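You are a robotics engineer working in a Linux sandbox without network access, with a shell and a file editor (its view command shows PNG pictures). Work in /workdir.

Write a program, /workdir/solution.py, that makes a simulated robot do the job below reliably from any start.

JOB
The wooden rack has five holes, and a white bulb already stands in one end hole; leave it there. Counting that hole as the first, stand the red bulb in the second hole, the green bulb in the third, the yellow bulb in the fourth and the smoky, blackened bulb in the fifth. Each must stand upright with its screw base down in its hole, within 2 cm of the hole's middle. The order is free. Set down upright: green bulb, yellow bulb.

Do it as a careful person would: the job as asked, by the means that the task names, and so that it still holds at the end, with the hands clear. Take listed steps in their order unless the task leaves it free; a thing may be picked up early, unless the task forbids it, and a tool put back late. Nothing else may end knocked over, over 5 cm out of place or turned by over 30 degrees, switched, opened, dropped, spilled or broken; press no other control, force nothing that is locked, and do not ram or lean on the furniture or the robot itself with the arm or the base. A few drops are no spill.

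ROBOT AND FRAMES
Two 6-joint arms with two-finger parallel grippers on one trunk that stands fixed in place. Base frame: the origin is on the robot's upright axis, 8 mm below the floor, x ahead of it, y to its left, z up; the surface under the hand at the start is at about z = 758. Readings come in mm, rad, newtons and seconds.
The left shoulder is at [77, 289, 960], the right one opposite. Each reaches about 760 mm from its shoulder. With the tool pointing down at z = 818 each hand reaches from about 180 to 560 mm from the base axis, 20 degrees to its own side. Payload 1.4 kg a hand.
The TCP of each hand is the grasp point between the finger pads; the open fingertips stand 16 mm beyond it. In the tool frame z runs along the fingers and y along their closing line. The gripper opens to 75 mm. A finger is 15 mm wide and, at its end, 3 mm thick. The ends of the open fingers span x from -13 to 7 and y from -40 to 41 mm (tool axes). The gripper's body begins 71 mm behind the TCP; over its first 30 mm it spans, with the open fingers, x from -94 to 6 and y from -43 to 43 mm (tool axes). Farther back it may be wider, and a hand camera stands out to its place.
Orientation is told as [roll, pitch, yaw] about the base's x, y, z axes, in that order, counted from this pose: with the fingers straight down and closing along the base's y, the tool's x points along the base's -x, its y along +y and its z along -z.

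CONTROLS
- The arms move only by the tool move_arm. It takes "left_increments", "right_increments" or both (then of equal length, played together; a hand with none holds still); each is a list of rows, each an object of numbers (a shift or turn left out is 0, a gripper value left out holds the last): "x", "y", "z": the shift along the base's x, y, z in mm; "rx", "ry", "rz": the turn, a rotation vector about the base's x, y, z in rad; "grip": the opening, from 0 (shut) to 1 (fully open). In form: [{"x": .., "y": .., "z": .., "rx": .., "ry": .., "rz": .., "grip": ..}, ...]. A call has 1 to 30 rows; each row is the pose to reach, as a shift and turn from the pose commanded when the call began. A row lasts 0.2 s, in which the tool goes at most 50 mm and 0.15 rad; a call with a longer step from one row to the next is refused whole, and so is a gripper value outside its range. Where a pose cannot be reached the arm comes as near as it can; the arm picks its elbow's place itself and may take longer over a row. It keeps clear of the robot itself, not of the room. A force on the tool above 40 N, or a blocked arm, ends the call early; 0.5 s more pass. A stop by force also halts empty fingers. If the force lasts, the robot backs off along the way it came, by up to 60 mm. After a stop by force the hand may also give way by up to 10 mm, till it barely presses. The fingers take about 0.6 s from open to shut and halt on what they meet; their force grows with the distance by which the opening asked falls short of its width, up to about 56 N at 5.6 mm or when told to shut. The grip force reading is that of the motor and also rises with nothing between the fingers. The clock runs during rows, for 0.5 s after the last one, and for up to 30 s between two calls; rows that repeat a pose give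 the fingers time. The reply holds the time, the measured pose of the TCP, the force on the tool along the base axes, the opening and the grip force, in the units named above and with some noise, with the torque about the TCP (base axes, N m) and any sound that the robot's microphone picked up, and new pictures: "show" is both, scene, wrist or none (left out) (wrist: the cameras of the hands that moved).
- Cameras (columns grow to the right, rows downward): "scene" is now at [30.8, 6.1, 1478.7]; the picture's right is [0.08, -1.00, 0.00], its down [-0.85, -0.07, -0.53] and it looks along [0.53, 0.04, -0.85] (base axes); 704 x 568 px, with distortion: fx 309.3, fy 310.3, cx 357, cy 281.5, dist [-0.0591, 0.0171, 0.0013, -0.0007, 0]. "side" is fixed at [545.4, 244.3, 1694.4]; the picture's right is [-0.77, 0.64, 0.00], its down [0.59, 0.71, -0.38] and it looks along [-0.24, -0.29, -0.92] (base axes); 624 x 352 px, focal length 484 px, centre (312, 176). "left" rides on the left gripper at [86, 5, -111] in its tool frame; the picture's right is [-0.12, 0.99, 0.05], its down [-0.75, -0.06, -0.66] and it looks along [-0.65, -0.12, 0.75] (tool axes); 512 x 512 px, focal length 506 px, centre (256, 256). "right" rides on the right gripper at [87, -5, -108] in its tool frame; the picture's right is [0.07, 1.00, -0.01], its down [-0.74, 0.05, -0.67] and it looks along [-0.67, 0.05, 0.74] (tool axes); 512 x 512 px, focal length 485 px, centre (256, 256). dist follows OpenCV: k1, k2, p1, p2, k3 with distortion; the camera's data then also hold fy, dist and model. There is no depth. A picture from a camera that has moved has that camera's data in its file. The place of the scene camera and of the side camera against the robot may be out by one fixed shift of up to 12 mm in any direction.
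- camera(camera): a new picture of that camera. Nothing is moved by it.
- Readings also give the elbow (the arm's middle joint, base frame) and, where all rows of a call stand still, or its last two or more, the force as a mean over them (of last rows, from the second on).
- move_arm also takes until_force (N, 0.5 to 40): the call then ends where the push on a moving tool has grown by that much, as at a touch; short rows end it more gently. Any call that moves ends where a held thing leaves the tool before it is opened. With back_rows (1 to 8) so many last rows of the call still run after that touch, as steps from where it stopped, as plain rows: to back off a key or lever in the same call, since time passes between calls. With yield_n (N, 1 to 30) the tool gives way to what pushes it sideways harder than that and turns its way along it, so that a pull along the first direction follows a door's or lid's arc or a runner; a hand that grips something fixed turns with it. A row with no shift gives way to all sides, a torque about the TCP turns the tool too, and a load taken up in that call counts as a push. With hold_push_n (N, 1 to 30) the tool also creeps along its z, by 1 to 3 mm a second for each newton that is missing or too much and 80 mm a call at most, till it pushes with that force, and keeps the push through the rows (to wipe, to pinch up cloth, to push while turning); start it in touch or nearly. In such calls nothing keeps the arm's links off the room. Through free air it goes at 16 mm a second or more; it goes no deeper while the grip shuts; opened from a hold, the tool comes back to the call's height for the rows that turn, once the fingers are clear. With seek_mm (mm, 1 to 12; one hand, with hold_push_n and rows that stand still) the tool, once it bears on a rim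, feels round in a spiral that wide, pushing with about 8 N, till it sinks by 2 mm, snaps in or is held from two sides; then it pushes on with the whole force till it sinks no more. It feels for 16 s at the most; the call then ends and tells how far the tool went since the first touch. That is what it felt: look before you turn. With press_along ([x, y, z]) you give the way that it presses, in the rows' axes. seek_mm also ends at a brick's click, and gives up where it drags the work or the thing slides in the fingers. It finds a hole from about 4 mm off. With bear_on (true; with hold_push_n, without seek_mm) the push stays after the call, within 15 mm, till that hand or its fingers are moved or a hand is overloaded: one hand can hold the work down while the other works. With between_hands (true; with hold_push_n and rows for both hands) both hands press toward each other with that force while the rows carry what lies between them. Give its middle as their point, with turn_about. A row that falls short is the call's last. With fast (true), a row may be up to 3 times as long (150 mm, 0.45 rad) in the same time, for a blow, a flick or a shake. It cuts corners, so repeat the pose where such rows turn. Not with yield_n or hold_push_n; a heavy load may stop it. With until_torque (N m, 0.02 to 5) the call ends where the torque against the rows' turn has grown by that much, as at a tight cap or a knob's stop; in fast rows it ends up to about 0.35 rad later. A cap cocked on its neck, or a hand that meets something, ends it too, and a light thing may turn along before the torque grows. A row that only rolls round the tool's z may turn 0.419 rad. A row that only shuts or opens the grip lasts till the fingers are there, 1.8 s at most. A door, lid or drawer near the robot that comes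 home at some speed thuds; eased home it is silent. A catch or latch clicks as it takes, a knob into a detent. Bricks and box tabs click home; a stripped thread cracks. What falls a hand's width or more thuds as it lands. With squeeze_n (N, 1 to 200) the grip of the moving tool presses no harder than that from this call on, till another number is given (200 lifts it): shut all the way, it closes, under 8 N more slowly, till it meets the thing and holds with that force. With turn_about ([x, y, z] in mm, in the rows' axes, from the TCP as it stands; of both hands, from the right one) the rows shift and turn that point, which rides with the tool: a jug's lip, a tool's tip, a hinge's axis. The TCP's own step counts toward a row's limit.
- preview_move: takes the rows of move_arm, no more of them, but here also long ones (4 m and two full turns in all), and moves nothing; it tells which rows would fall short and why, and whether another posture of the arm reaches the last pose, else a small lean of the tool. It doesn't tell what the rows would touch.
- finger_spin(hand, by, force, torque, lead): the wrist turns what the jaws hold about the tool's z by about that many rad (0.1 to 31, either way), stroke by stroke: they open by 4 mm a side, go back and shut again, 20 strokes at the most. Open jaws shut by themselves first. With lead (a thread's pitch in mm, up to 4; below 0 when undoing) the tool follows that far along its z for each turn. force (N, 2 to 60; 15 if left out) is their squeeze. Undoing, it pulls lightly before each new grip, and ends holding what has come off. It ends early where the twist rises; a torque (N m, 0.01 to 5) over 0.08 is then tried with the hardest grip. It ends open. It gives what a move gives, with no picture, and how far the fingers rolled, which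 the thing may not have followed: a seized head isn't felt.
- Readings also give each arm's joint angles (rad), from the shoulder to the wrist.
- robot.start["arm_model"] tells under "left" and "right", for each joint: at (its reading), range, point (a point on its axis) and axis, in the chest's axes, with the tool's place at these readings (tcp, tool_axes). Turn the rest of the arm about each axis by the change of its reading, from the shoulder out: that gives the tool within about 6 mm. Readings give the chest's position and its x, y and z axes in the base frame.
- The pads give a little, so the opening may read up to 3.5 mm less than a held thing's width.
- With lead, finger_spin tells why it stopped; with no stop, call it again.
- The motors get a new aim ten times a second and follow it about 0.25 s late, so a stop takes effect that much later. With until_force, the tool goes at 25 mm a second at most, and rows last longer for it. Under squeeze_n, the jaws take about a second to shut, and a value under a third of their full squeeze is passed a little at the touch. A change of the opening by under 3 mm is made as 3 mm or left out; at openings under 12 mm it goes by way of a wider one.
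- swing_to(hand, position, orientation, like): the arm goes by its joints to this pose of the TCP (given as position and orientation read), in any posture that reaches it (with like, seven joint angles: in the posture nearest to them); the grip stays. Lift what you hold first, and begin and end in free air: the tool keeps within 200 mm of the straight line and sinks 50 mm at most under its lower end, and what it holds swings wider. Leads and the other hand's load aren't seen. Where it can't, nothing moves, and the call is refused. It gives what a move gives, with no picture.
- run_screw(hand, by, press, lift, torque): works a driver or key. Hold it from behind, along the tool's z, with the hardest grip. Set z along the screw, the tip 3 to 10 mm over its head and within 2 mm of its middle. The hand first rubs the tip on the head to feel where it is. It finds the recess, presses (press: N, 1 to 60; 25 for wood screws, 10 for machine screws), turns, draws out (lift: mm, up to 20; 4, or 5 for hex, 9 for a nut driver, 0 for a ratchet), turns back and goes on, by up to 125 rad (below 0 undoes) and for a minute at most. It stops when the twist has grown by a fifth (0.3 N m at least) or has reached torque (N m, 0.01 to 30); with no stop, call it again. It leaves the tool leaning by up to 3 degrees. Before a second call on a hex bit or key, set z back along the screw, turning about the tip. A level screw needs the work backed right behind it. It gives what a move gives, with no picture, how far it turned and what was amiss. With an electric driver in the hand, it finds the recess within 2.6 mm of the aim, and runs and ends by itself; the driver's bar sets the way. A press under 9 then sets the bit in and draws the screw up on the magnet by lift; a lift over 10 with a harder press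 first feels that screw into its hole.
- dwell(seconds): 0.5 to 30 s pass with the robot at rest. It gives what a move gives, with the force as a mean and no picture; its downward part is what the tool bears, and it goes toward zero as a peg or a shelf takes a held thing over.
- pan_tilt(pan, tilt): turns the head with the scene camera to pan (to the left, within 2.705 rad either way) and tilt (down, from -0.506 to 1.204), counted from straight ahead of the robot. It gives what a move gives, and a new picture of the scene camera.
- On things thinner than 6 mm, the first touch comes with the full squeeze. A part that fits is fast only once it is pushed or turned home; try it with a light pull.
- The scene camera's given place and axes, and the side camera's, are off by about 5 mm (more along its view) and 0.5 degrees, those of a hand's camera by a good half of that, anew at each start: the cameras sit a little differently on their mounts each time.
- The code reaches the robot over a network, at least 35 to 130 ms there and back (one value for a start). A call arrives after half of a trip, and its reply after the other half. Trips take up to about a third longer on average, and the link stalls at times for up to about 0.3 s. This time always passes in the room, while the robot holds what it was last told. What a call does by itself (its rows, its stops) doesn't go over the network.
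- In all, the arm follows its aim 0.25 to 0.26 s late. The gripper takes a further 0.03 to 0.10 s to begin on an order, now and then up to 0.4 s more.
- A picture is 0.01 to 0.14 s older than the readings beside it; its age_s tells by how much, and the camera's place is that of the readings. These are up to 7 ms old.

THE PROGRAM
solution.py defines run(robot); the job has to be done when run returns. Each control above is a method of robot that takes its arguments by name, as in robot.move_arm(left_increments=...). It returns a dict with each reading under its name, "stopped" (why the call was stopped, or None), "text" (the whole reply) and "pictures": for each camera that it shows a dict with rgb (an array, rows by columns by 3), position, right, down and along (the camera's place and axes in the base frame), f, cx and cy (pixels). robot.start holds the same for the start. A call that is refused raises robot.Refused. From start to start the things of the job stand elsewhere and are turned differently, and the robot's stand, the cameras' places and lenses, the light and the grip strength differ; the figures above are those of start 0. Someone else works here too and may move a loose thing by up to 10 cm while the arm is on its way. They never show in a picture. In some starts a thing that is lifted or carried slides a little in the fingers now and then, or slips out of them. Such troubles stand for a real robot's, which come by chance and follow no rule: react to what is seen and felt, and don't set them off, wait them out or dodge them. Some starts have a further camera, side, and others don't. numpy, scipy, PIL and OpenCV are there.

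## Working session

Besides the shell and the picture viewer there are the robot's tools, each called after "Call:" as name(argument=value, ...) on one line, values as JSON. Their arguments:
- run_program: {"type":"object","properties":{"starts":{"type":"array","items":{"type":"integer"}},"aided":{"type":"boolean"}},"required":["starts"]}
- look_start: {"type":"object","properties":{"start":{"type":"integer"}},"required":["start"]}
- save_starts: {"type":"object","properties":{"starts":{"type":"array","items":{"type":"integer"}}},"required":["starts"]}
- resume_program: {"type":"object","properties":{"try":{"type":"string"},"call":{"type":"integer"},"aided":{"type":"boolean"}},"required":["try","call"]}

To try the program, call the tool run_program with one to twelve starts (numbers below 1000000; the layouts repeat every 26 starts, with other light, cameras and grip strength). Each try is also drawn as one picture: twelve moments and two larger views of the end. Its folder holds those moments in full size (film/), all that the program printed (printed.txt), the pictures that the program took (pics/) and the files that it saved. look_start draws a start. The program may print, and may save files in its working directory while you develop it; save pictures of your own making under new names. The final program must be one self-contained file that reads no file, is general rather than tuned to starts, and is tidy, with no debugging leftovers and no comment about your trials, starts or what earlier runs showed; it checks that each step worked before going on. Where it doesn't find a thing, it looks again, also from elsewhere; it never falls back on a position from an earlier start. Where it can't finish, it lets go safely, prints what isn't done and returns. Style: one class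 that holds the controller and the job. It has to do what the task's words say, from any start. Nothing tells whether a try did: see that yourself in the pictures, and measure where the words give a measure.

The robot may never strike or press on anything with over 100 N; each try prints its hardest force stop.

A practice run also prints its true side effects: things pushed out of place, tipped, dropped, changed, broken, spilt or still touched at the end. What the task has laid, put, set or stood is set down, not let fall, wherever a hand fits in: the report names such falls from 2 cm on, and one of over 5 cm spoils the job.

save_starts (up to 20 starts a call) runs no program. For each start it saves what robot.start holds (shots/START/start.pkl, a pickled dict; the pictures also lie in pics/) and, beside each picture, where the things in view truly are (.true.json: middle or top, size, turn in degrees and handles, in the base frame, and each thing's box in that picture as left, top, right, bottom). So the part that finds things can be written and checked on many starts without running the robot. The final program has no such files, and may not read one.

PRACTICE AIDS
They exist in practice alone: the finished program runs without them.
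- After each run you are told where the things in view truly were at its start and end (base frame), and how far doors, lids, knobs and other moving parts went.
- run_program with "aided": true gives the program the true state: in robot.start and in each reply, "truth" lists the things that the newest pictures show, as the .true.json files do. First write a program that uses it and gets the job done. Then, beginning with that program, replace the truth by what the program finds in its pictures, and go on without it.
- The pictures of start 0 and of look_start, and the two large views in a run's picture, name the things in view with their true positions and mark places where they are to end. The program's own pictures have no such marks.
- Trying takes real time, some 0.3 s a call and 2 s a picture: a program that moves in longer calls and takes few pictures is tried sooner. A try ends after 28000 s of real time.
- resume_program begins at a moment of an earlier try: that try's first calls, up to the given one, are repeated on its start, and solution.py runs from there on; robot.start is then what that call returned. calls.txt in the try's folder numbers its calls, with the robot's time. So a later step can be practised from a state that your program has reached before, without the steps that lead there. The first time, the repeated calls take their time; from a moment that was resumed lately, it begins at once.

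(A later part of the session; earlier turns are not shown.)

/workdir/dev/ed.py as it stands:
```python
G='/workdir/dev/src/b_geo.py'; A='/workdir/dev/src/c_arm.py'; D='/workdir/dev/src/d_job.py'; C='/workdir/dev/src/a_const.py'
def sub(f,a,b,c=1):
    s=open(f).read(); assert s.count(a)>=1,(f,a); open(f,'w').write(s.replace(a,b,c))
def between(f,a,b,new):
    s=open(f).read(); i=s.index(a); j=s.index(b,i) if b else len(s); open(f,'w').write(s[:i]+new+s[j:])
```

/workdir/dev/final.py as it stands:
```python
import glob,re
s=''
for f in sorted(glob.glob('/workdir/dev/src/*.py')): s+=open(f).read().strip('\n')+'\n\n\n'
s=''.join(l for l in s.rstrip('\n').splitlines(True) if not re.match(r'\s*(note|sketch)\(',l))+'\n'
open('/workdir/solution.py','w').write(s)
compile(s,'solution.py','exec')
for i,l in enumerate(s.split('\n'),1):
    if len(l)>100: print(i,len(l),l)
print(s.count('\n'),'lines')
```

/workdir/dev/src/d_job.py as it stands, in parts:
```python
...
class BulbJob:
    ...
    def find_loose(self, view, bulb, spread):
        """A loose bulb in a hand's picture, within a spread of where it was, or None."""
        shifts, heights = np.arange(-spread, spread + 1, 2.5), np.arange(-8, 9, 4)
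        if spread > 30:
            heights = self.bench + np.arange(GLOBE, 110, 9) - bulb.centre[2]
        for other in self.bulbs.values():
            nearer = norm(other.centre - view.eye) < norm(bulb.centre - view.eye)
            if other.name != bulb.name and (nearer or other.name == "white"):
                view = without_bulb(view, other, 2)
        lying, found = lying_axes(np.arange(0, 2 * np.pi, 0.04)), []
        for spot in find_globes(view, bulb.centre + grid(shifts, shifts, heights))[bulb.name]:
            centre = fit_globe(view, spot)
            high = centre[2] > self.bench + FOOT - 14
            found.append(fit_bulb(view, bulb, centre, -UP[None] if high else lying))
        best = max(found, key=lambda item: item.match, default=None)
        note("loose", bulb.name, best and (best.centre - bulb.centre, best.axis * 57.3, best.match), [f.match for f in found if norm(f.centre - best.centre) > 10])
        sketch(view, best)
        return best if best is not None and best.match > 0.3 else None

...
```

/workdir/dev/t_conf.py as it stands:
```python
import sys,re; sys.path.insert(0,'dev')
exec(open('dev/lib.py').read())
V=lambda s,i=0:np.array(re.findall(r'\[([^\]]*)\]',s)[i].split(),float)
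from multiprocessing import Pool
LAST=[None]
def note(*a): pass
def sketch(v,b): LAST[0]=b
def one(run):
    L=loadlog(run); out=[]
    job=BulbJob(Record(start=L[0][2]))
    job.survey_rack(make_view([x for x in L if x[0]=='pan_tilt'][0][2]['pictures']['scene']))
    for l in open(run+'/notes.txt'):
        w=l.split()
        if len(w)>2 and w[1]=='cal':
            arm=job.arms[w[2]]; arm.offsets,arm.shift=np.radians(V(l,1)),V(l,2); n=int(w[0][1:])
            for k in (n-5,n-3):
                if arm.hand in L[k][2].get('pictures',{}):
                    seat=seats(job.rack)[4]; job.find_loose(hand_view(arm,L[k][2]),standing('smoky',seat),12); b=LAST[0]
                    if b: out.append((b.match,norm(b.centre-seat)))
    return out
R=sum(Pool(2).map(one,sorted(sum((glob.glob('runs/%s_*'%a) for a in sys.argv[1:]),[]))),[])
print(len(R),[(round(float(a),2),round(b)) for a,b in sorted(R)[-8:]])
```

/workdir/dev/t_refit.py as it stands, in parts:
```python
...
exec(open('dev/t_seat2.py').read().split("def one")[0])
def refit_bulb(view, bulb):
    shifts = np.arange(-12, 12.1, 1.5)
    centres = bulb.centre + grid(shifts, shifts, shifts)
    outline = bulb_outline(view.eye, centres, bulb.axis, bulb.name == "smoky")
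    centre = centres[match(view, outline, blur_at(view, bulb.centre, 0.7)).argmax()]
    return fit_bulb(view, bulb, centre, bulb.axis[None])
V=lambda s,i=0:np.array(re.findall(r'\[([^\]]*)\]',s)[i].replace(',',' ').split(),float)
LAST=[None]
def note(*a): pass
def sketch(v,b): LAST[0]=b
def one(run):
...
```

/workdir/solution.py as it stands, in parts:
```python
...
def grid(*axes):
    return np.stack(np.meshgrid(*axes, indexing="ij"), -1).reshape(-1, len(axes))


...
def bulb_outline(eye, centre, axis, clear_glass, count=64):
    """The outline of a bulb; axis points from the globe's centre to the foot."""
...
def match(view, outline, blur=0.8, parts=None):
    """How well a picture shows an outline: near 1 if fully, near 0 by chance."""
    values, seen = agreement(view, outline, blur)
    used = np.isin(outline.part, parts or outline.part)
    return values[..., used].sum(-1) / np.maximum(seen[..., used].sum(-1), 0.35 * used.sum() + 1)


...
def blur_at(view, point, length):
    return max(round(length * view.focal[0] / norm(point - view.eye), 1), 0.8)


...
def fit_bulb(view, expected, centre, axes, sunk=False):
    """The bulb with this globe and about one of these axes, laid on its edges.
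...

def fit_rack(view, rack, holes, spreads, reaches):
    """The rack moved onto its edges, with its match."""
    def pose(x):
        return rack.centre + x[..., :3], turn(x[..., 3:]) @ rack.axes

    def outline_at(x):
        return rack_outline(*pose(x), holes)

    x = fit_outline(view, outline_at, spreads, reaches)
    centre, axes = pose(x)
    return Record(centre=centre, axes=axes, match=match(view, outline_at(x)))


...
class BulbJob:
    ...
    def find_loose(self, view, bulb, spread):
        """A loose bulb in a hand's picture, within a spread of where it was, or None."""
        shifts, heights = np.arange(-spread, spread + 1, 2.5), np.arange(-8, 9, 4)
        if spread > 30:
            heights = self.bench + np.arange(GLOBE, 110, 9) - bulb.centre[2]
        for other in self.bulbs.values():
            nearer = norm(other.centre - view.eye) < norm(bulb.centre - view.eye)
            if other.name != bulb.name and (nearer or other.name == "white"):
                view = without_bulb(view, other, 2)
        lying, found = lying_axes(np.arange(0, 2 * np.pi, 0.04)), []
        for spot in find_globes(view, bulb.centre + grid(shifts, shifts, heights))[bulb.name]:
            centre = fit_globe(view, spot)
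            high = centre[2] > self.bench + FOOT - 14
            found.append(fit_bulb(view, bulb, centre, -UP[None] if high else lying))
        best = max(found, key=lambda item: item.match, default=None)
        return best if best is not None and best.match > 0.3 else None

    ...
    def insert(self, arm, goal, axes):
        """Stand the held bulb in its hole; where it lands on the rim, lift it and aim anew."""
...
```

```bash
cd /workdir && cat > /tmp/e5.py <<'EOF'
import sys,re; sys.path.insert(0,'/workdir/dev')
from ed import *
sub(G,'def fit_rack(','''def refit_bulb(view, bulb):
    """The bulb fitted anew from the nearby place where its whole outline shows best."""
    shifts = np.arange(-12, 12.1, 1.5)
    centres = bulb.centre + grid(shifts, shifts, shifts)
    outline = bulb_outline(view.eye, centres, bulb.axis, bulb.name == "smoky")
    centre = centres[match(view, outline, blur_at(view, bulb.centre, 0.7)).argmax()]
    return fit_bulb(view, bulb, centre, bulb.axis[None])


def fit_rack(''')
between(D,'        best = max(found, key=lambda item: item.match, default=None)\n','        note("loose"','''        if not found:
            return None
        best = max(found, key=lambda item: item.match)
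        best = max(best, refit_bulb(view, best), key=lambda item: item.match)
''')
sub(D,'return best if best is not None and best.match > 0.3 else None','return best if best.match > 0.3 else None')
EOF
python /tmp/e5.py; sed -i 's/seat=seats(job.rack)\[4\];/LAST[0]=None; seat=seats(job.rack)[4];/' dev/t_conf.py; python dev/t_conf.py 017 020 022 025; python dev/final.py; grep -c "note(\|sketch(\|pickle\|open(\|truth" solution.py; cp solution.py dev/solution_v3.py; md5sum solution.py; sed -n '/def find_loose/,/def find_held/p' solution.py
```

```text
43 [(0.25, 13), (0.25, 16), (0.26, 16), (0.27, 5), (0.28, 4), (0.29, 10), (0.31, 22), (0.34, 13)]
1459 lines
0
004155a89aa3e1bf3a7bf8869f18f02b  solution.py
    def find_loose(self, view, bulb, spread):
        """A loose bulb in a hand's picture, within a spread of where it was, or None."""
        shifts, heights = np.arange(-spread, spread + 1, 2.5), np.arange(-8, 9, 4)
        if spread > 30:
            heights = self.bench + np.arange(GLOBE, 110, 9) - bulb.centre[2]
        for other in self.bulbs.values():
            nearer = norm(other.centre - view.eye) < norm(bulb.centre - view.eye)
            if other.name != bulb.name and (nearer or other.name == "white"):
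                view = without_bulb(view, other, 2)
        lying, found = lying_axes(np.arange(0, 2 * np.pi, 0.04)), []
        for spot in find_globes(view, bulb.centre + grid(shifts, shifts, heights))[bulb.name]:
            centre = fit_globe(view, spot)
            high = centre[2] > self.bench + FOOT - 14
            found.append(fit_bulb(view, bulb, centre, -UP[None] if high else lying))
        if not found:
            return None
        best = max(found, key=lambda item: item.match)
        best = max(best, refit_bulb(view, best), key=lambda item: item.match)
        return best if best.match > 0.3 else None

    def find_held(self, arm, view, sunk=False):
```

Call:
run_program(starts=[7251,18330,29404,130517,241626,352738,463843,574959,686061,797170,808284,919399])

```text
start 7251: the program ran to its end; ended at 339 s after 93 calls; force stops 0; side effects: none; picture: runs/027_start7251/film.png
truly, at the start (base frame, mm): red bulb middle [347.0, 175.0, 803.0], turned 177.0 degrees; wooden bulb rack middle [536.0, -22.0, 766.0], turned 87.0 degrees; green bulb middle [441.0, 185.0, 803.0], turned -100.0 degrees; yellow bulb middle [337.0, 30.0, 803.0], turned 97.0 degrees; blackened bulb middle [369.0, -107.0, 803.0], turned 87.0 degrees; empty hole of the bulb rack top [542.0, 114.0, 759.0], turned 87.0 degrees; white bulb middle [530.0, -157.0, 811.0], turned 87.0 degrees
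truly, at the end (base frame, mm): red bulb middle [534.0, -89.0, 811.0], turned 110.0 degrees; wooden bulb rack middle [536.0, -22.0, 766.0], turned 87.0 degrees; green bulb middle [536.0, -20.0, 811.0], turned -115.0 degrees; yellow bulb middle [540.0, 47.0, 811.0], turned 112.0 degrees; blackened bulb middle [543.0, 115.0, 811.0], turned 118.0 degrees; empty hole of the bulb rack top [542.0, 114.0, 759.0], turned 87.0 degrees; white bulb middle [530.0, -157.0, 811.0], turned 87.0 degrees; red holder tail middle [424.0, -633.0, 756.0]; test clamp lid middle [453.0, 657.0, 788.0], turned to -0.0 degrees (shut 0.0, open 100.0); black lamp holder middle [349.0, -716.0, 770.0], turned -13.0 degrees
truly, parts that move: test clamp lid turns from 0 (shut) to 100 (open) degrees: -0 at the start, -0 to -0 on the way, -0 at the end
All bulbs stand in their holes.

start 18330: the program ran to its end; ended at 301 s after 82 calls; force stops 0; side effects: none; picture: runs/027_start18330/film.png
truly, at the start (base frame, mm): red bulb middle [307.0, 280.0, 810.0], turned -74.0 degrees; wooden bulb rack middle [504.0, -15.0, 773.0], turned -84.0 degrees; green bulb middle [373.0, 122.0, 810.0], turned -7.0 degrees; yellow bulb middle [398.0, -77.0, 810.0], turned -87.0 degrees; blackened bulb middle [324.0, -171.0, 810.0], turned 79.0 degrees; empty hole of the bulb rack top [517.0, -151.0, 766.0], turned -84.0 degrees; white bulb middle [491.0, 120.0, 818.0], turned -27.0 degrees
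truly, at the end (base frame, mm): red bulb middle [497.0, 53.0, 818.0], turned -97.0 degrees; wooden bulb rack middle [504.0, -15.0, 773.0], turned -85.0 degrees; green bulb middle [503.0, -14.0, 818.0], turned -7.0 degrees; yellow bulb middle [512.0, -83.0, 818.0], turned -94.0 degrees; blackened bulb middle [518.0, -152.0, 818.0], turned 70.0 degrees; empty hole of the bulb rack top [517.0, -151.0, 766.0], turned -85.0 degrees; white bulb middle [491.0, 120.0, 818.0], turned -27.0 degrees; test clamp lid middle [368.0, 612.0, 794.0], turned to -0.0 degrees (shut 0.0, open 100.0); red holder tail middle [454.0, -675.0, 763.0]; black lamp holder middle [388.0, -765.0, 777.0], turned -8.0 degrees
truly, parts that move: test clamp lid turns from 0 (shut) to 100 (open) degrees: -0 at the start, -0 to -0 on the way, -0 at the end
All bulbs stand in their holes.

start 29404: the program ran to its end; ended at 330 s after 90 calls; force stops 0; side effects: none; picture: runs/027_start29404/film.png
truly, at the start (base frame, mm): red bulb middle [414.0, 277.0, 803.0], turned 174.0 degrees; wooden bulb rack middle [582.0, -48.0, 766.0], turned -93.0 degrees; green bulb middle [408.0, 84.0, 803.0], turned -17.0 degrees; yellow bulb middle [424.0, -127.0, 803.0], turned -93.0 degrees; blackened bulb middle [467.0, -319.0, 803.0], turned 99.0 degrees; empty hole of the bulb rack top [576.0, -184.0, 759.0], turned -93.0 degrees; white bulb middle [588.0, 88.0, 811.0], turned 155.0 degrees
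truly, at the end (base frame, mm): red bulb middle [584.0, 20.0, 811.0], turned 152.0 degrees; wooden bulb rack middle [584.0, -47.0, 766.0], turned -91.0 degrees; green bulb middle [582.0, -47.0, 811.0], turned -38.0 degrees; yellow bulb middle [582.0, -115.0, 811.0], turned -100.0 degrees; blackened bulb middle [581.0, -183.0, 811.0], turned 111.0 degrees; empty hole of the bulb rack top [581.0, -183.0, 759.0], turned -91.0 degrees; white bulb middle [585.0, 88.0, 811.0], turned 158.0 degrees; test clamp lid middle [482.0, 587.0, 788.0], turned to -0.0 degrees (shut 0.0, open 100.0); red holder tail middle [453.0, -703.0, 756.0]; black lamp holder middle [378.0, -787.0, 770.0], turned -13.0 degrees
truly, parts that move: test clamp lid turns from 0 (shut) to 100 (open) degrees: -0 at the start, -0 to -0 on the way, -0 at the end
All bulbs stand in their holes.

start 130517: the program ran to its end; ended at 343 s after 94 calls; force stops 0; side effects: none; picture: runs/027_start130517/film.png
truly, at the start (base frame, mm): red bulb middle [347.0, 175.0, 803.0], turned 177.0 degrees; wooden bulb rack middle [536.0, -22.0, 766.0], turned 87.0 degrees; green bulb middle [441.0, 185.0, 803.0], turned -100.0 degrees; yellow bulb middle [337.0, 30.0, 803.0], turned 97.0 degrees; blackened bulb middle [369.0, -107.0, 803.0], turned 87.0 degrees; empty hole of the bulb rack top [542.0, 114.0, 759.0], turned 87.0 degrees; white bulb middle [530.0, -157.0, 811.0], turned 87.0 degrees
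truly, at the end (base frame, mm): red bulb middle [534.0, -90.0, 811.0], turned 110.0 degrees; wooden bulb rack middle [536.0, -22.0, 766.0], turned 87.0 degrees; green bulb middle [537.0, -23.0, 811.0], turned -123.0 degrees; yellow bulb middle [540.0, 46.0, 811.0], turned 112.0 degrees; blackened bulb middle [543.0, 114.0, 811.0], turned 117.0 degrees; empty hole of the bulb rack top [542.0, 114.0, 759.0], turned 87.0 degrees; white bulb middle [530.0, -158.0, 811.0], turned 87.0 degrees; red holder tail middle [424.0, -633.0, 756.0]; black lamp holder middle [349.0, -716.0, 770.0], turned -13.0 degrees; test clamp lid middle [453.0, 657.0, 788.0], turned to -0.0 degrees (shut 0.0, open 100.0)
truly, parts that move: test clamp lid turns from 0 (shut) to 100 (open) degrees: -0 at the start, -0 to -0 on the way, -0 at the end
All bulbs stand in their holes.

start 241626: the program ran to its end; ended at 334 s after 93 calls; force stops 0; side effects: none; picture: runs/027_start241626/film.png
truly, at the start (base frame, mm): red bulb middle [551.0, 269.0, 811.0], turned -179.0 degrees; wooden bulb rack middle [546.0, 52.0, 775.0], turned -89.0 degrees; green bulb middle [363.0, 66.0, 811.0], turned 65.0 degrees; yellow bulb middle [399.0, -48.0, 811.0], turned 90.0 degrees; blackened bulb middle [478.0, -162.0, 811.0], turned 1.0 degrees; empty hole of the bulb rack top [549.0, -84.0, 768.0], turned -89.0 degrees; white bulb middle [543.0, 188.0, 820.0], turned -65.0 degrees; test clamp lid middle [406.0, 680.0, 796.0], turned to -0.0 degrees (shut 0.0, open 100.0)
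truly, at the end (base frame, mm): red bulb middle [544.0, 122.0, 820.0], turned -172.0 degrees; wooden bulb rack middle [547.0, 53.0, 775.0], turned -88.0 degrees; green bulb middle [546.0, 53.0, 820.0], turned 77.0 degrees; yellow bulb middle [549.0, -13.0, 820.0], turned 82.0 degrees; blackened bulb middle [552.0, -82.0, 820.0], turned 8.0 degrees; empty hole of the bulb rack top [551.0, -83.0, 768.0], turned -88.0 degrees; white bulb middle [542.0, 190.0, 820.0], turned -65.0 degrees; test clamp lid middle [406.0, 680.0, 796.0], turned to -0.0 degrees (shut 0.0, open 100.0); red holder tail middle [459.0, -609.0, 765.0]; black lamp holder middle [390.0, -697.0, 779.0], turned -10.0 degrees; red wire end middle [496.0, -722.0, 761.0], turned -107.0 degrees
truly, parts that move: test clamp lid turns from 0 (shut) to 100 (open) degrees: -0 at the start, -0 to -0 on the way, -0 at the end
All bulbs stand in their holes.

start 352738: the program ran to its end; ended at 305 s after 84 calls; force stops 0; side effects: none; picture: runs/027_start352738/film.png
truly, at the start (base frame, mm): red bulb middle [454.0, 354.0, 796.0], turned -76.0 degrees; wooden bulb rack middle [542.0, 49.0, 759.0], turned -85.0 degrees; green bulb middle [409.0, 159.0, 796.0], turned -76.0 degrees; yellow bulb middle [401.0, -57.0, 796.0], turned -74.0 degrees; blackened bulb middle [445.0, -187.0, 796.0], turned 8.0 degrees; empty hole of the bulb rack top [555.0, -87.0, 752.0], turned -85.0 degrees; white bulb middle [529.0, 184.0, 804.0], turned 5.0 degrees
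truly, at the end (base frame, mm): red bulb middle [536.0, 117.0, 804.0], turned -106.0 degrees; wooden bulb rack middle [542.0, 49.0, 759.0], turned -85.0 degrees; green bulb middle [542.0, 49.0, 804.0], turned -76.0 degrees; yellow bulb middle [549.0, -20.0, 804.0], turned -82.0 degrees; blackened bulb middle [554.0, -88.0, 804.0], turned 16.0 degrees; empty hole of the bulb rack top [555.0, -87.0, 752.0], turned -85.0 degrees; white bulb middle [529.0, 184.0, 804.0], turned 5.0 degrees; test clamp lid middle [385.0, 671.0, 780.0], turned to -0.0 degrees (shut 0.0, open 100.0); black lamp holder middle [466.0, -704.0, 763.0], turned -6.0 degrees; red holder tail middle [529.0, -611.0, 749.0]
truly, parts that move: test clamp lid turns from 0 (shut) to 100 (open) degrees: -0 at the start, -0 to -0 on the way, -0 at the end
All bulbs stand in their holes.

start 463843: the program ran to its end; ended at 296 s after 83 calls; force stops 0; side effects: none; picture: runs/027_start463843/film.png
truly, at the start (base frame, mm): red bulb middle [423.0, 263.0, 799.0], turned 172.0 degrees; wooden bulb rack middle [497.0, -2.0, 762.0], turned -89.0 degrees; green bulb middle [311.0, 51.0, 799.0], turned 6.0 degrees; yellow bulb middle [399.0, -22.0, 799.0], turned 92.0 degrees; blackened bulb middle [349.0, -199.0, 799.0], turned 172.0 degrees; empty hole of the bulb rack top [500.0, -138.0, 755.0], turned -89.0 degrees; white bulb middle [494.0, 134.0, 807.0], turned 39.0 degrees; test clamp lid middle [354.0, 625.0, 784.0], turned to -0.0 degrees (shut 0.0, open 100.0)
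truly, at the end (base frame, mm): red bulb middle [492.0, 67.0, 807.0], turned 150.0 degrees; wooden bulb rack middle [496.0, -2.0, 762.0], turned -88.0 degrees; green bulb middle [495.0, -3.0, 807.0], turned -16.0 degrees; yellow bulb middle [499.0, -70.0, 807.0], turned 78.0 degrees; blackened bulb middle [500.0, -139.0, 807.0], turned 172.0 degrees; empty hole of the bulb rack top [499.0, -138.0, 755.0], turned -88.0 degrees; white bulb middle [491.0, 134.0, 807.0], turned 40.0 degrees; test clamp lid middle [354.0, 625.0, 784.0], turned to -0.0 degrees (shut 0.0, open 100.0); red holder tail middle [412.0, -665.0, 752.0]; black lamp holder middle [343.0, -753.0, 766.0], turned -10.0 degrees
truly, parts that move: test clamp lid turns from 0 (shut) to 100 (open) degrees: -0 at the start, -0 to -0 on the way, -0 at the end
All bulbs stand in their holes.

start 574959: the program ran to its end; ended at 316 s after 88 calls; force stops 0; side effects: none; picture: runs/027_start574959/film.png
truly, at the start (base frame, mm): red bulb middle [402.0, 133.0, 793.0], turned 76.0 degrees; wooden bulb rack middle [555.0, -74.0, 756.0], turned -93.0 degrees; green bulb middle [363.0, 20.0, 793.0], turned -93.0 degrees; yellow bulb middle [427.0, -85.0, 793.0], turned 175.0 degrees; blackened bulb middle [447.0, -183.0, 793.0], turned -13.0 degrees; empty hole of the bulb rack top [547.0, -210.0, 749.0], turned -93.0 degrees; white bulb middle [563.0, 62.0, 801.0], turned -15.0 degrees; test clamp lid middle [464.0, 563.0, 778.0], turned to -0.0 degrees (shut 0.0, open 100.0)
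truly, at the end (base frame, mm): red bulb middle [560.0, -5.0, 801.0], turned 55.0 degrees; wooden bulb rack middle [557.0, -73.0, 756.0], turned -92.0 degrees; green bulb middle [555.0, -73.0, 801.0], turned -114.0 degrees; yellow bulb middle [554.0, -140.0, 801.0], turned 160.0 degrees; blackened bulb middle [552.0, -210.0, 801.0], turned -21.0 degrees; empty hole of the bulb rack top [551.0, -209.0, 749.0], turned -92.0 degrees; white bulb middle [561.0, 63.0, 801.0], turned -14.0 degrees; test clamp lid middle [464.0, 563.0, 778.0], turned to -0.0 degrees (shut 0.0, open 100.0); red holder tail middle [416.0, -727.0, 747.0]; black lamp holder middle [341.0, -809.0, 760.0], turned -14.0 degrees
truly, parts that move: test clamp lid turns from 0 (shut) to 100 (open) degrees: -0 at the start, -0 to -0 on the way, -0 at the end
All bulbs stand in their holes.

start 686061: the program ran to its end; ended at 372 s after 103 calls; force stops 0; side effects: none; picture: runs/027_start686061/film.png
truly, at the start (base frame, mm): red bulb middle [407.0, 84.0, 799.0], turned 156.0 degrees; wooden bulb rack middle [529.0, -92.0, 762.0], turned -97.0 degrees; green bulb middle [446.0, -22.0, 799.0], turned -93.0 degrees; yellow bulb middle [334.0, -7.0, 799.0], turned -98.0 degrees; blackened bulb middle [394.0, -237.0, 799.0], turned 169.0 degrees; empty hole of the bulb rack top [514.0, -227.0, 755.0], turned -97.0 degrees; white bulb middle [544.0, 43.0, 807.0], turned -87.0 degrees; test clamp lid middle [472.0, 549.0, 784.0], turned to -0.0 degrees (shut 0.0, open 100.0)
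truly, at the end (base frame, mm): red bulb middle [537.0, -23.0, 807.0], turned 141.0 degrees; wooden bulb rack middle [529.0, -91.0, 762.0], turned -96.0 degrees; green bulb middle [530.0, -91.0, 807.0], turned -78.0 degrees; yellow bulb middle [522.0, -159.0, 807.0], turned -129.0 degrees; blackened bulb middle [515.0, -226.0, 807.0], turned 170.0 degrees; empty hole of the bulb rack top [514.0, -227.0, 755.0], turned -96.0 degrees; white bulb middle [543.0, 44.0, 807.0], turned -87.0 degrees; test clamp lid middle [472.0, 549.0, 784.0], turned to -0.0 degrees (shut 0.0, open 100.0); red holder tail middle [356.0, -737.0, 752.0]; black lamp holder middle [276.0, -815.0, 766.0], turned -17.0 degrees
truly, parts that move: test clamp lid turns from 0 (shut) to 100 (open) degrees: -0 at the start, -0 to -0 on the way, -0 at the end
All bulbs stand in their holes.

start 797170: the program ran to its end; ended at 323 s after 89 calls; force stops 0; side effects: none; picture: runs/027_start797170/film.png
truly, at the start (base frame, mm): red bulb middle [341.0, 390.0, 810.0], turned 10.0 degrees; wooden bulb rack middle [537.0, 88.0, 773.0], turned -85.0 degrees; green bulb middle [452.0, 99.0, 810.0], turned 2.0 degrees; yellow bulb middle [432.0, 3.0, 810.0], turned 173.0 degrees; blackened bulb middle [448.0, -169.0, 810.0], turned -87.0 degrees; empty hole of the bulb rack top [548.0, -48.0, 766.0], turned -85.0 degrees; white bulb middle [526.0, 223.0, 818.0], turned 132.0 degrees; test clamp lid middle [357.0, 705.0, 794.0], turned to -0.0 degrees (shut 0.0, open 100.0)
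truly, at the end (base frame, mm): red bulb middle [532.0, 157.0, 818.0], turned -26.0 degrees; wooden bulb rack middle [539.0, 89.0, 773.0], turned -84.0 degrees; green bulb middle [539.0, 90.0, 818.0], turned 18.0 degrees; yellow bulb middle [546.0, 21.0, 818.0], turned 173.0 degrees; blackened bulb middle [553.0, -46.0, 818.0], turned -79.0 degrees; empty hole of the bulb rack top [552.0, -47.0, 766.0], turned -84.0 degrees; white bulb middle [524.0, 224.0, 818.0], turned 134.0 degrees; test clamp lid middle [357.0, 705.0, 794.0], turned to -0.0 degrees (shut 0.0, open 100.0); black lamp holder middle [428.0, -670.0, 777.0], turned -6.0 degrees; red holder tail middle [491.0, -578.0, 763.0]
truly, parts that move: test clamp lid turns from 0 (shut) to 100 (open) degrees: -0 at the start, -0 to -0 on the way, -0 at the end
All bulbs stand in their holes.

start 808284: the program ran to its end; ended at 330 s after 92 calls; force stops 0; side effects: none; picture: runs/027_start808284/film.png
truly, at the start (base frame, mm): red bulb middle [454.0, 354.0, 796.0], turned -76.0 degrees; wooden bulb rack middle [542.0, 49.0, 759.0], turned -85.0 degrees; green bulb middle [409.0, 159.0, 796.0], turned -76.0 degrees; yellow bulb middle [401.0, -57.0, 796.0], turned -74.0 degrees; blackened bulb middle [445.0, -187.0, 796.0], turned 8.0 degrees; empty hole of the bulb rack top [555.0, -87.0, 752.0], turned -85.0 degrees; white bulb middle [529.0, 184.0, 804.0], turned 5.0 degrees
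truly, at the end (base frame, mm): red bulb middle [534.0, 118.0, 804.0], turned -107.0 degrees; wooden bulb rack middle [542.0, 49.0, 759.0], turned -85.0 degrees; green bulb middle [541.0, 50.0, 804.0], turned -84.0 degrees; yellow bulb middle [549.0, -19.0, 804.0], turned -82.0 degrees; blackened bulb middle [553.0, -88.0, 804.0], turned 16.0 degrees; empty hole of the bulb rack top [555.0, -87.0, 752.0], turned -85.0 degrees; white bulb middle [529.0, 184.0, 804.0], turned 5.0 degrees; test clamp lid middle [385.0, 671.0, 780.0], turned to -0.0 degrees (shut 0.0, open 100.0); black lamp holder middle [466.0, -704.0, 763.0], turned -6.0 degrees; red holder tail middle [529.0, -611.0, 749.0]
truly, parts that move: test clamp lid turns from 0 (shut) to 100 (open) degrees: -0 at the start, -0 to -0 on the way, -0 at the end
All bulbs stand in their holes.

start 919399: the program ran to its end; ended at 312 s after 87 calls; force stops 0; side effects: none; picture: runs/027_start919399/film.png
truly, at the start (base frame, mm): red bulb middle [360.0, 243.0, 803.0], turned -85.0 degrees; wooden bulb rack middle [497.0, 34.0, 766.0], turned -98.0 degrees; green bulb middle [416.0, 42.0, 803.0], turned 80.0 degrees; yellow bulb middle [368.0, -63.0, 803.0], turned -97.0 degrees; blackened bulb middle [315.0, -144.0, 803.0], turned 162.0 degrees; empty hole of the bulb rack top [479.0, -101.0, 759.0], turned -98.0 degrees; white bulb middle [515.0, 169.0, 811.0], turned -179.0 degrees; taped-off cord end middle [660.0, 90.0, 755.0], turned 87.0 degrees
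truly, at the end (base frame, mm): red bulb middle [506.0, 102.0, 811.0], turned -100.0 degrees; wooden bulb rack middle [497.0, 34.0, 766.0], turned -98.0 degrees; green bulb middle [498.0, 34.0, 811.0], turned 72.0 degrees; yellow bulb middle [487.0, -35.0, 811.0], turned -105.0 degrees; blackened bulb middle [479.0, -102.0, 811.0], turned 155.0 degrees; empty hole of the bulb rack top [479.0, -101.0, 759.0], turned -98.0 degrees; white bulb middle [515.0, 169.0, 811.0], turned -179.0 degrees; red holder tail middle [326.0, -663.0, 757.0]; test clamp lid middle [453.0, 622.0, 788.0], turned to -0.0 degrees (shut 0.0, open 100.0); black lamp holder middle [245.0, -740.0, 770.0], turned -18.0 degrees; red wire end middle [347.0, -779.0, 753.0], turned -115.0 degrees; green printed banner middle [595.0, -368.0, 752.0], its own corners [[540.0, -28.0, 752.0], [426.0, -759.0, 752.0], [780.0, -639.0, 753.0], [708.0, -326.0, 752.0]], 100% lying open
truly, parts that move: test clamp lid turns from 0 (shut) to 100 (open) degrees: -0 at the start, -0 to -0 on the way, -0 at the end
All bulbs stand in their holes.
```

```bash
cd /workdir && md5sum solution.py dev/solution_v3.py && wc -l solution.py && python -c "import ast;t=ast.parse(open('solution.py').read());print([ (type(n).__name__,n.name) for n in t.body if isinstance(n,(ast.ClassDef,ast.FunctionDef))])" && grep -n -i -E "truth|open\(|imwrite|pickle|np\.load|np\.save|debug" solution.py || true
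```

```text
004155a89aa3e1bf3a7bf8869f18f02b  solution.py
004155a89aa3e1bf3a7bf8869f18f02b  dev/solution_v3.py
1459 solution.py
[('FunctionDef', 'unit'), ('FunctionDef', 'norm'), ('FunctionDef', 'dot'), ('FunctionDef', 'turn'), ('FunctionDef', 'turn_between'), ('FunctionDef', 'level'), ('FunctionDef', 'grid'), ('FunctionDef', 'best_apart'), ('FunctionDef', 'finger_points'), ('FunctionDef', 'make_view'), ('FunctionDef', 'distortion'), ('FunctionDef', 'project'), ('FunctionDef', 'rays'), ('FunctionDef', 'at_height'), ('FunctionDef', 'sample'), ('FunctionDef', 'hide'), ('FunctionDef', 'edge_field'), ('FunctionDef', 'colour_mask'), ('FunctionDef', 'joined'), ('FunctionDef', 'globe_rim'), ('FunctionDef', 'globe_outline'), ('FunctionDef', 'bulb_outline'), ('FunctionDef', 'rack_outline'), ('FunctionDef', 'rim_outline'), ('FunctionDef', 'in_picture'), ('FunctionDef', 'agreement'), ('FunctionDef', 'match'), ('FunctionDef', 'nearest_edges'), ('FunctionDef', 'reaches_at'), ('FunctionDef', 'blur_at'), ('FunctionDef', 'fit_outline'), ('FunctionDef', 'fit_globe'), ('FunctionDef', 'fit_bulb'), ('FunctionDef', 'refit_bulb'), ('FunctionDef', 'fit_rack'), ('FunctionDef', 'hole_tops'), ('FunctionDef', 'seats'), ('FunctionDef', 'disc'), ('FunctionDef', 'smokiness'), ('FunctionDef', 'globe_scores'), ('FunctionDef', 'find_globes'), ('FunctionDef', 'find_dark_spots'), ('FunctionDef', 'find_rack'), ('FunctionDef', 'hole_match'), ('FunctionDef', 'seat_matches'), ('FunctionDef', 'grey_holes'), ('FunctionDef', 'find_seated'), ('FunctionDef', 'sight_rack'), ('FunctionDef', 'turned'), ('FunctionDef', 'angle_about'), ('FunctionDef', 'read_pose'), ('FunctionDef', 'make_arm'), ('FunctionDef', 'forward'), ('FunctionDef', 'inverse'), ('FunctionDef', 'read_joints'), ('FunctionDef', 'true_pose'), ('FunctionDef',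 'joints_for'), ('FunctionDef', 'joint_room'), ('FunctionDef', 'without_gripper'), ('FunctionDef', 'in_tool_frame'), ('FunctionDef', 'camera_place'), ('FunctionDef', 'hand_view'), ('FunctionDef', 'fit_arm'), ('FunctionDef', 'standing'), ('FunctionDef', 'lying_axes'), ('FunctionDef', 'upright'), ('FunctionDef', 'foot_of'), ('FunctionDef', 'ball_centres'), ('FunctionDef', 'without_bulb'), ('FunctionDef', 'tipping'), ('FunctionDef', 'holding'), ('FunctionDef', 'carrying'), ('FunctionDef', 'gripper_points'), ('FunctionDef', 'leaning'), ('FunctionDef', 'poses_between'), ('FunctionDef', 'way_through'), ('FunctionDef', 'in_short_steps'), ('FunctionDef', 'foot_arc'), ('FunctionDef', 'foot_visibility'), ('ClassDef', 'BulbJob'), ('FunctionDef', 'run')]
```

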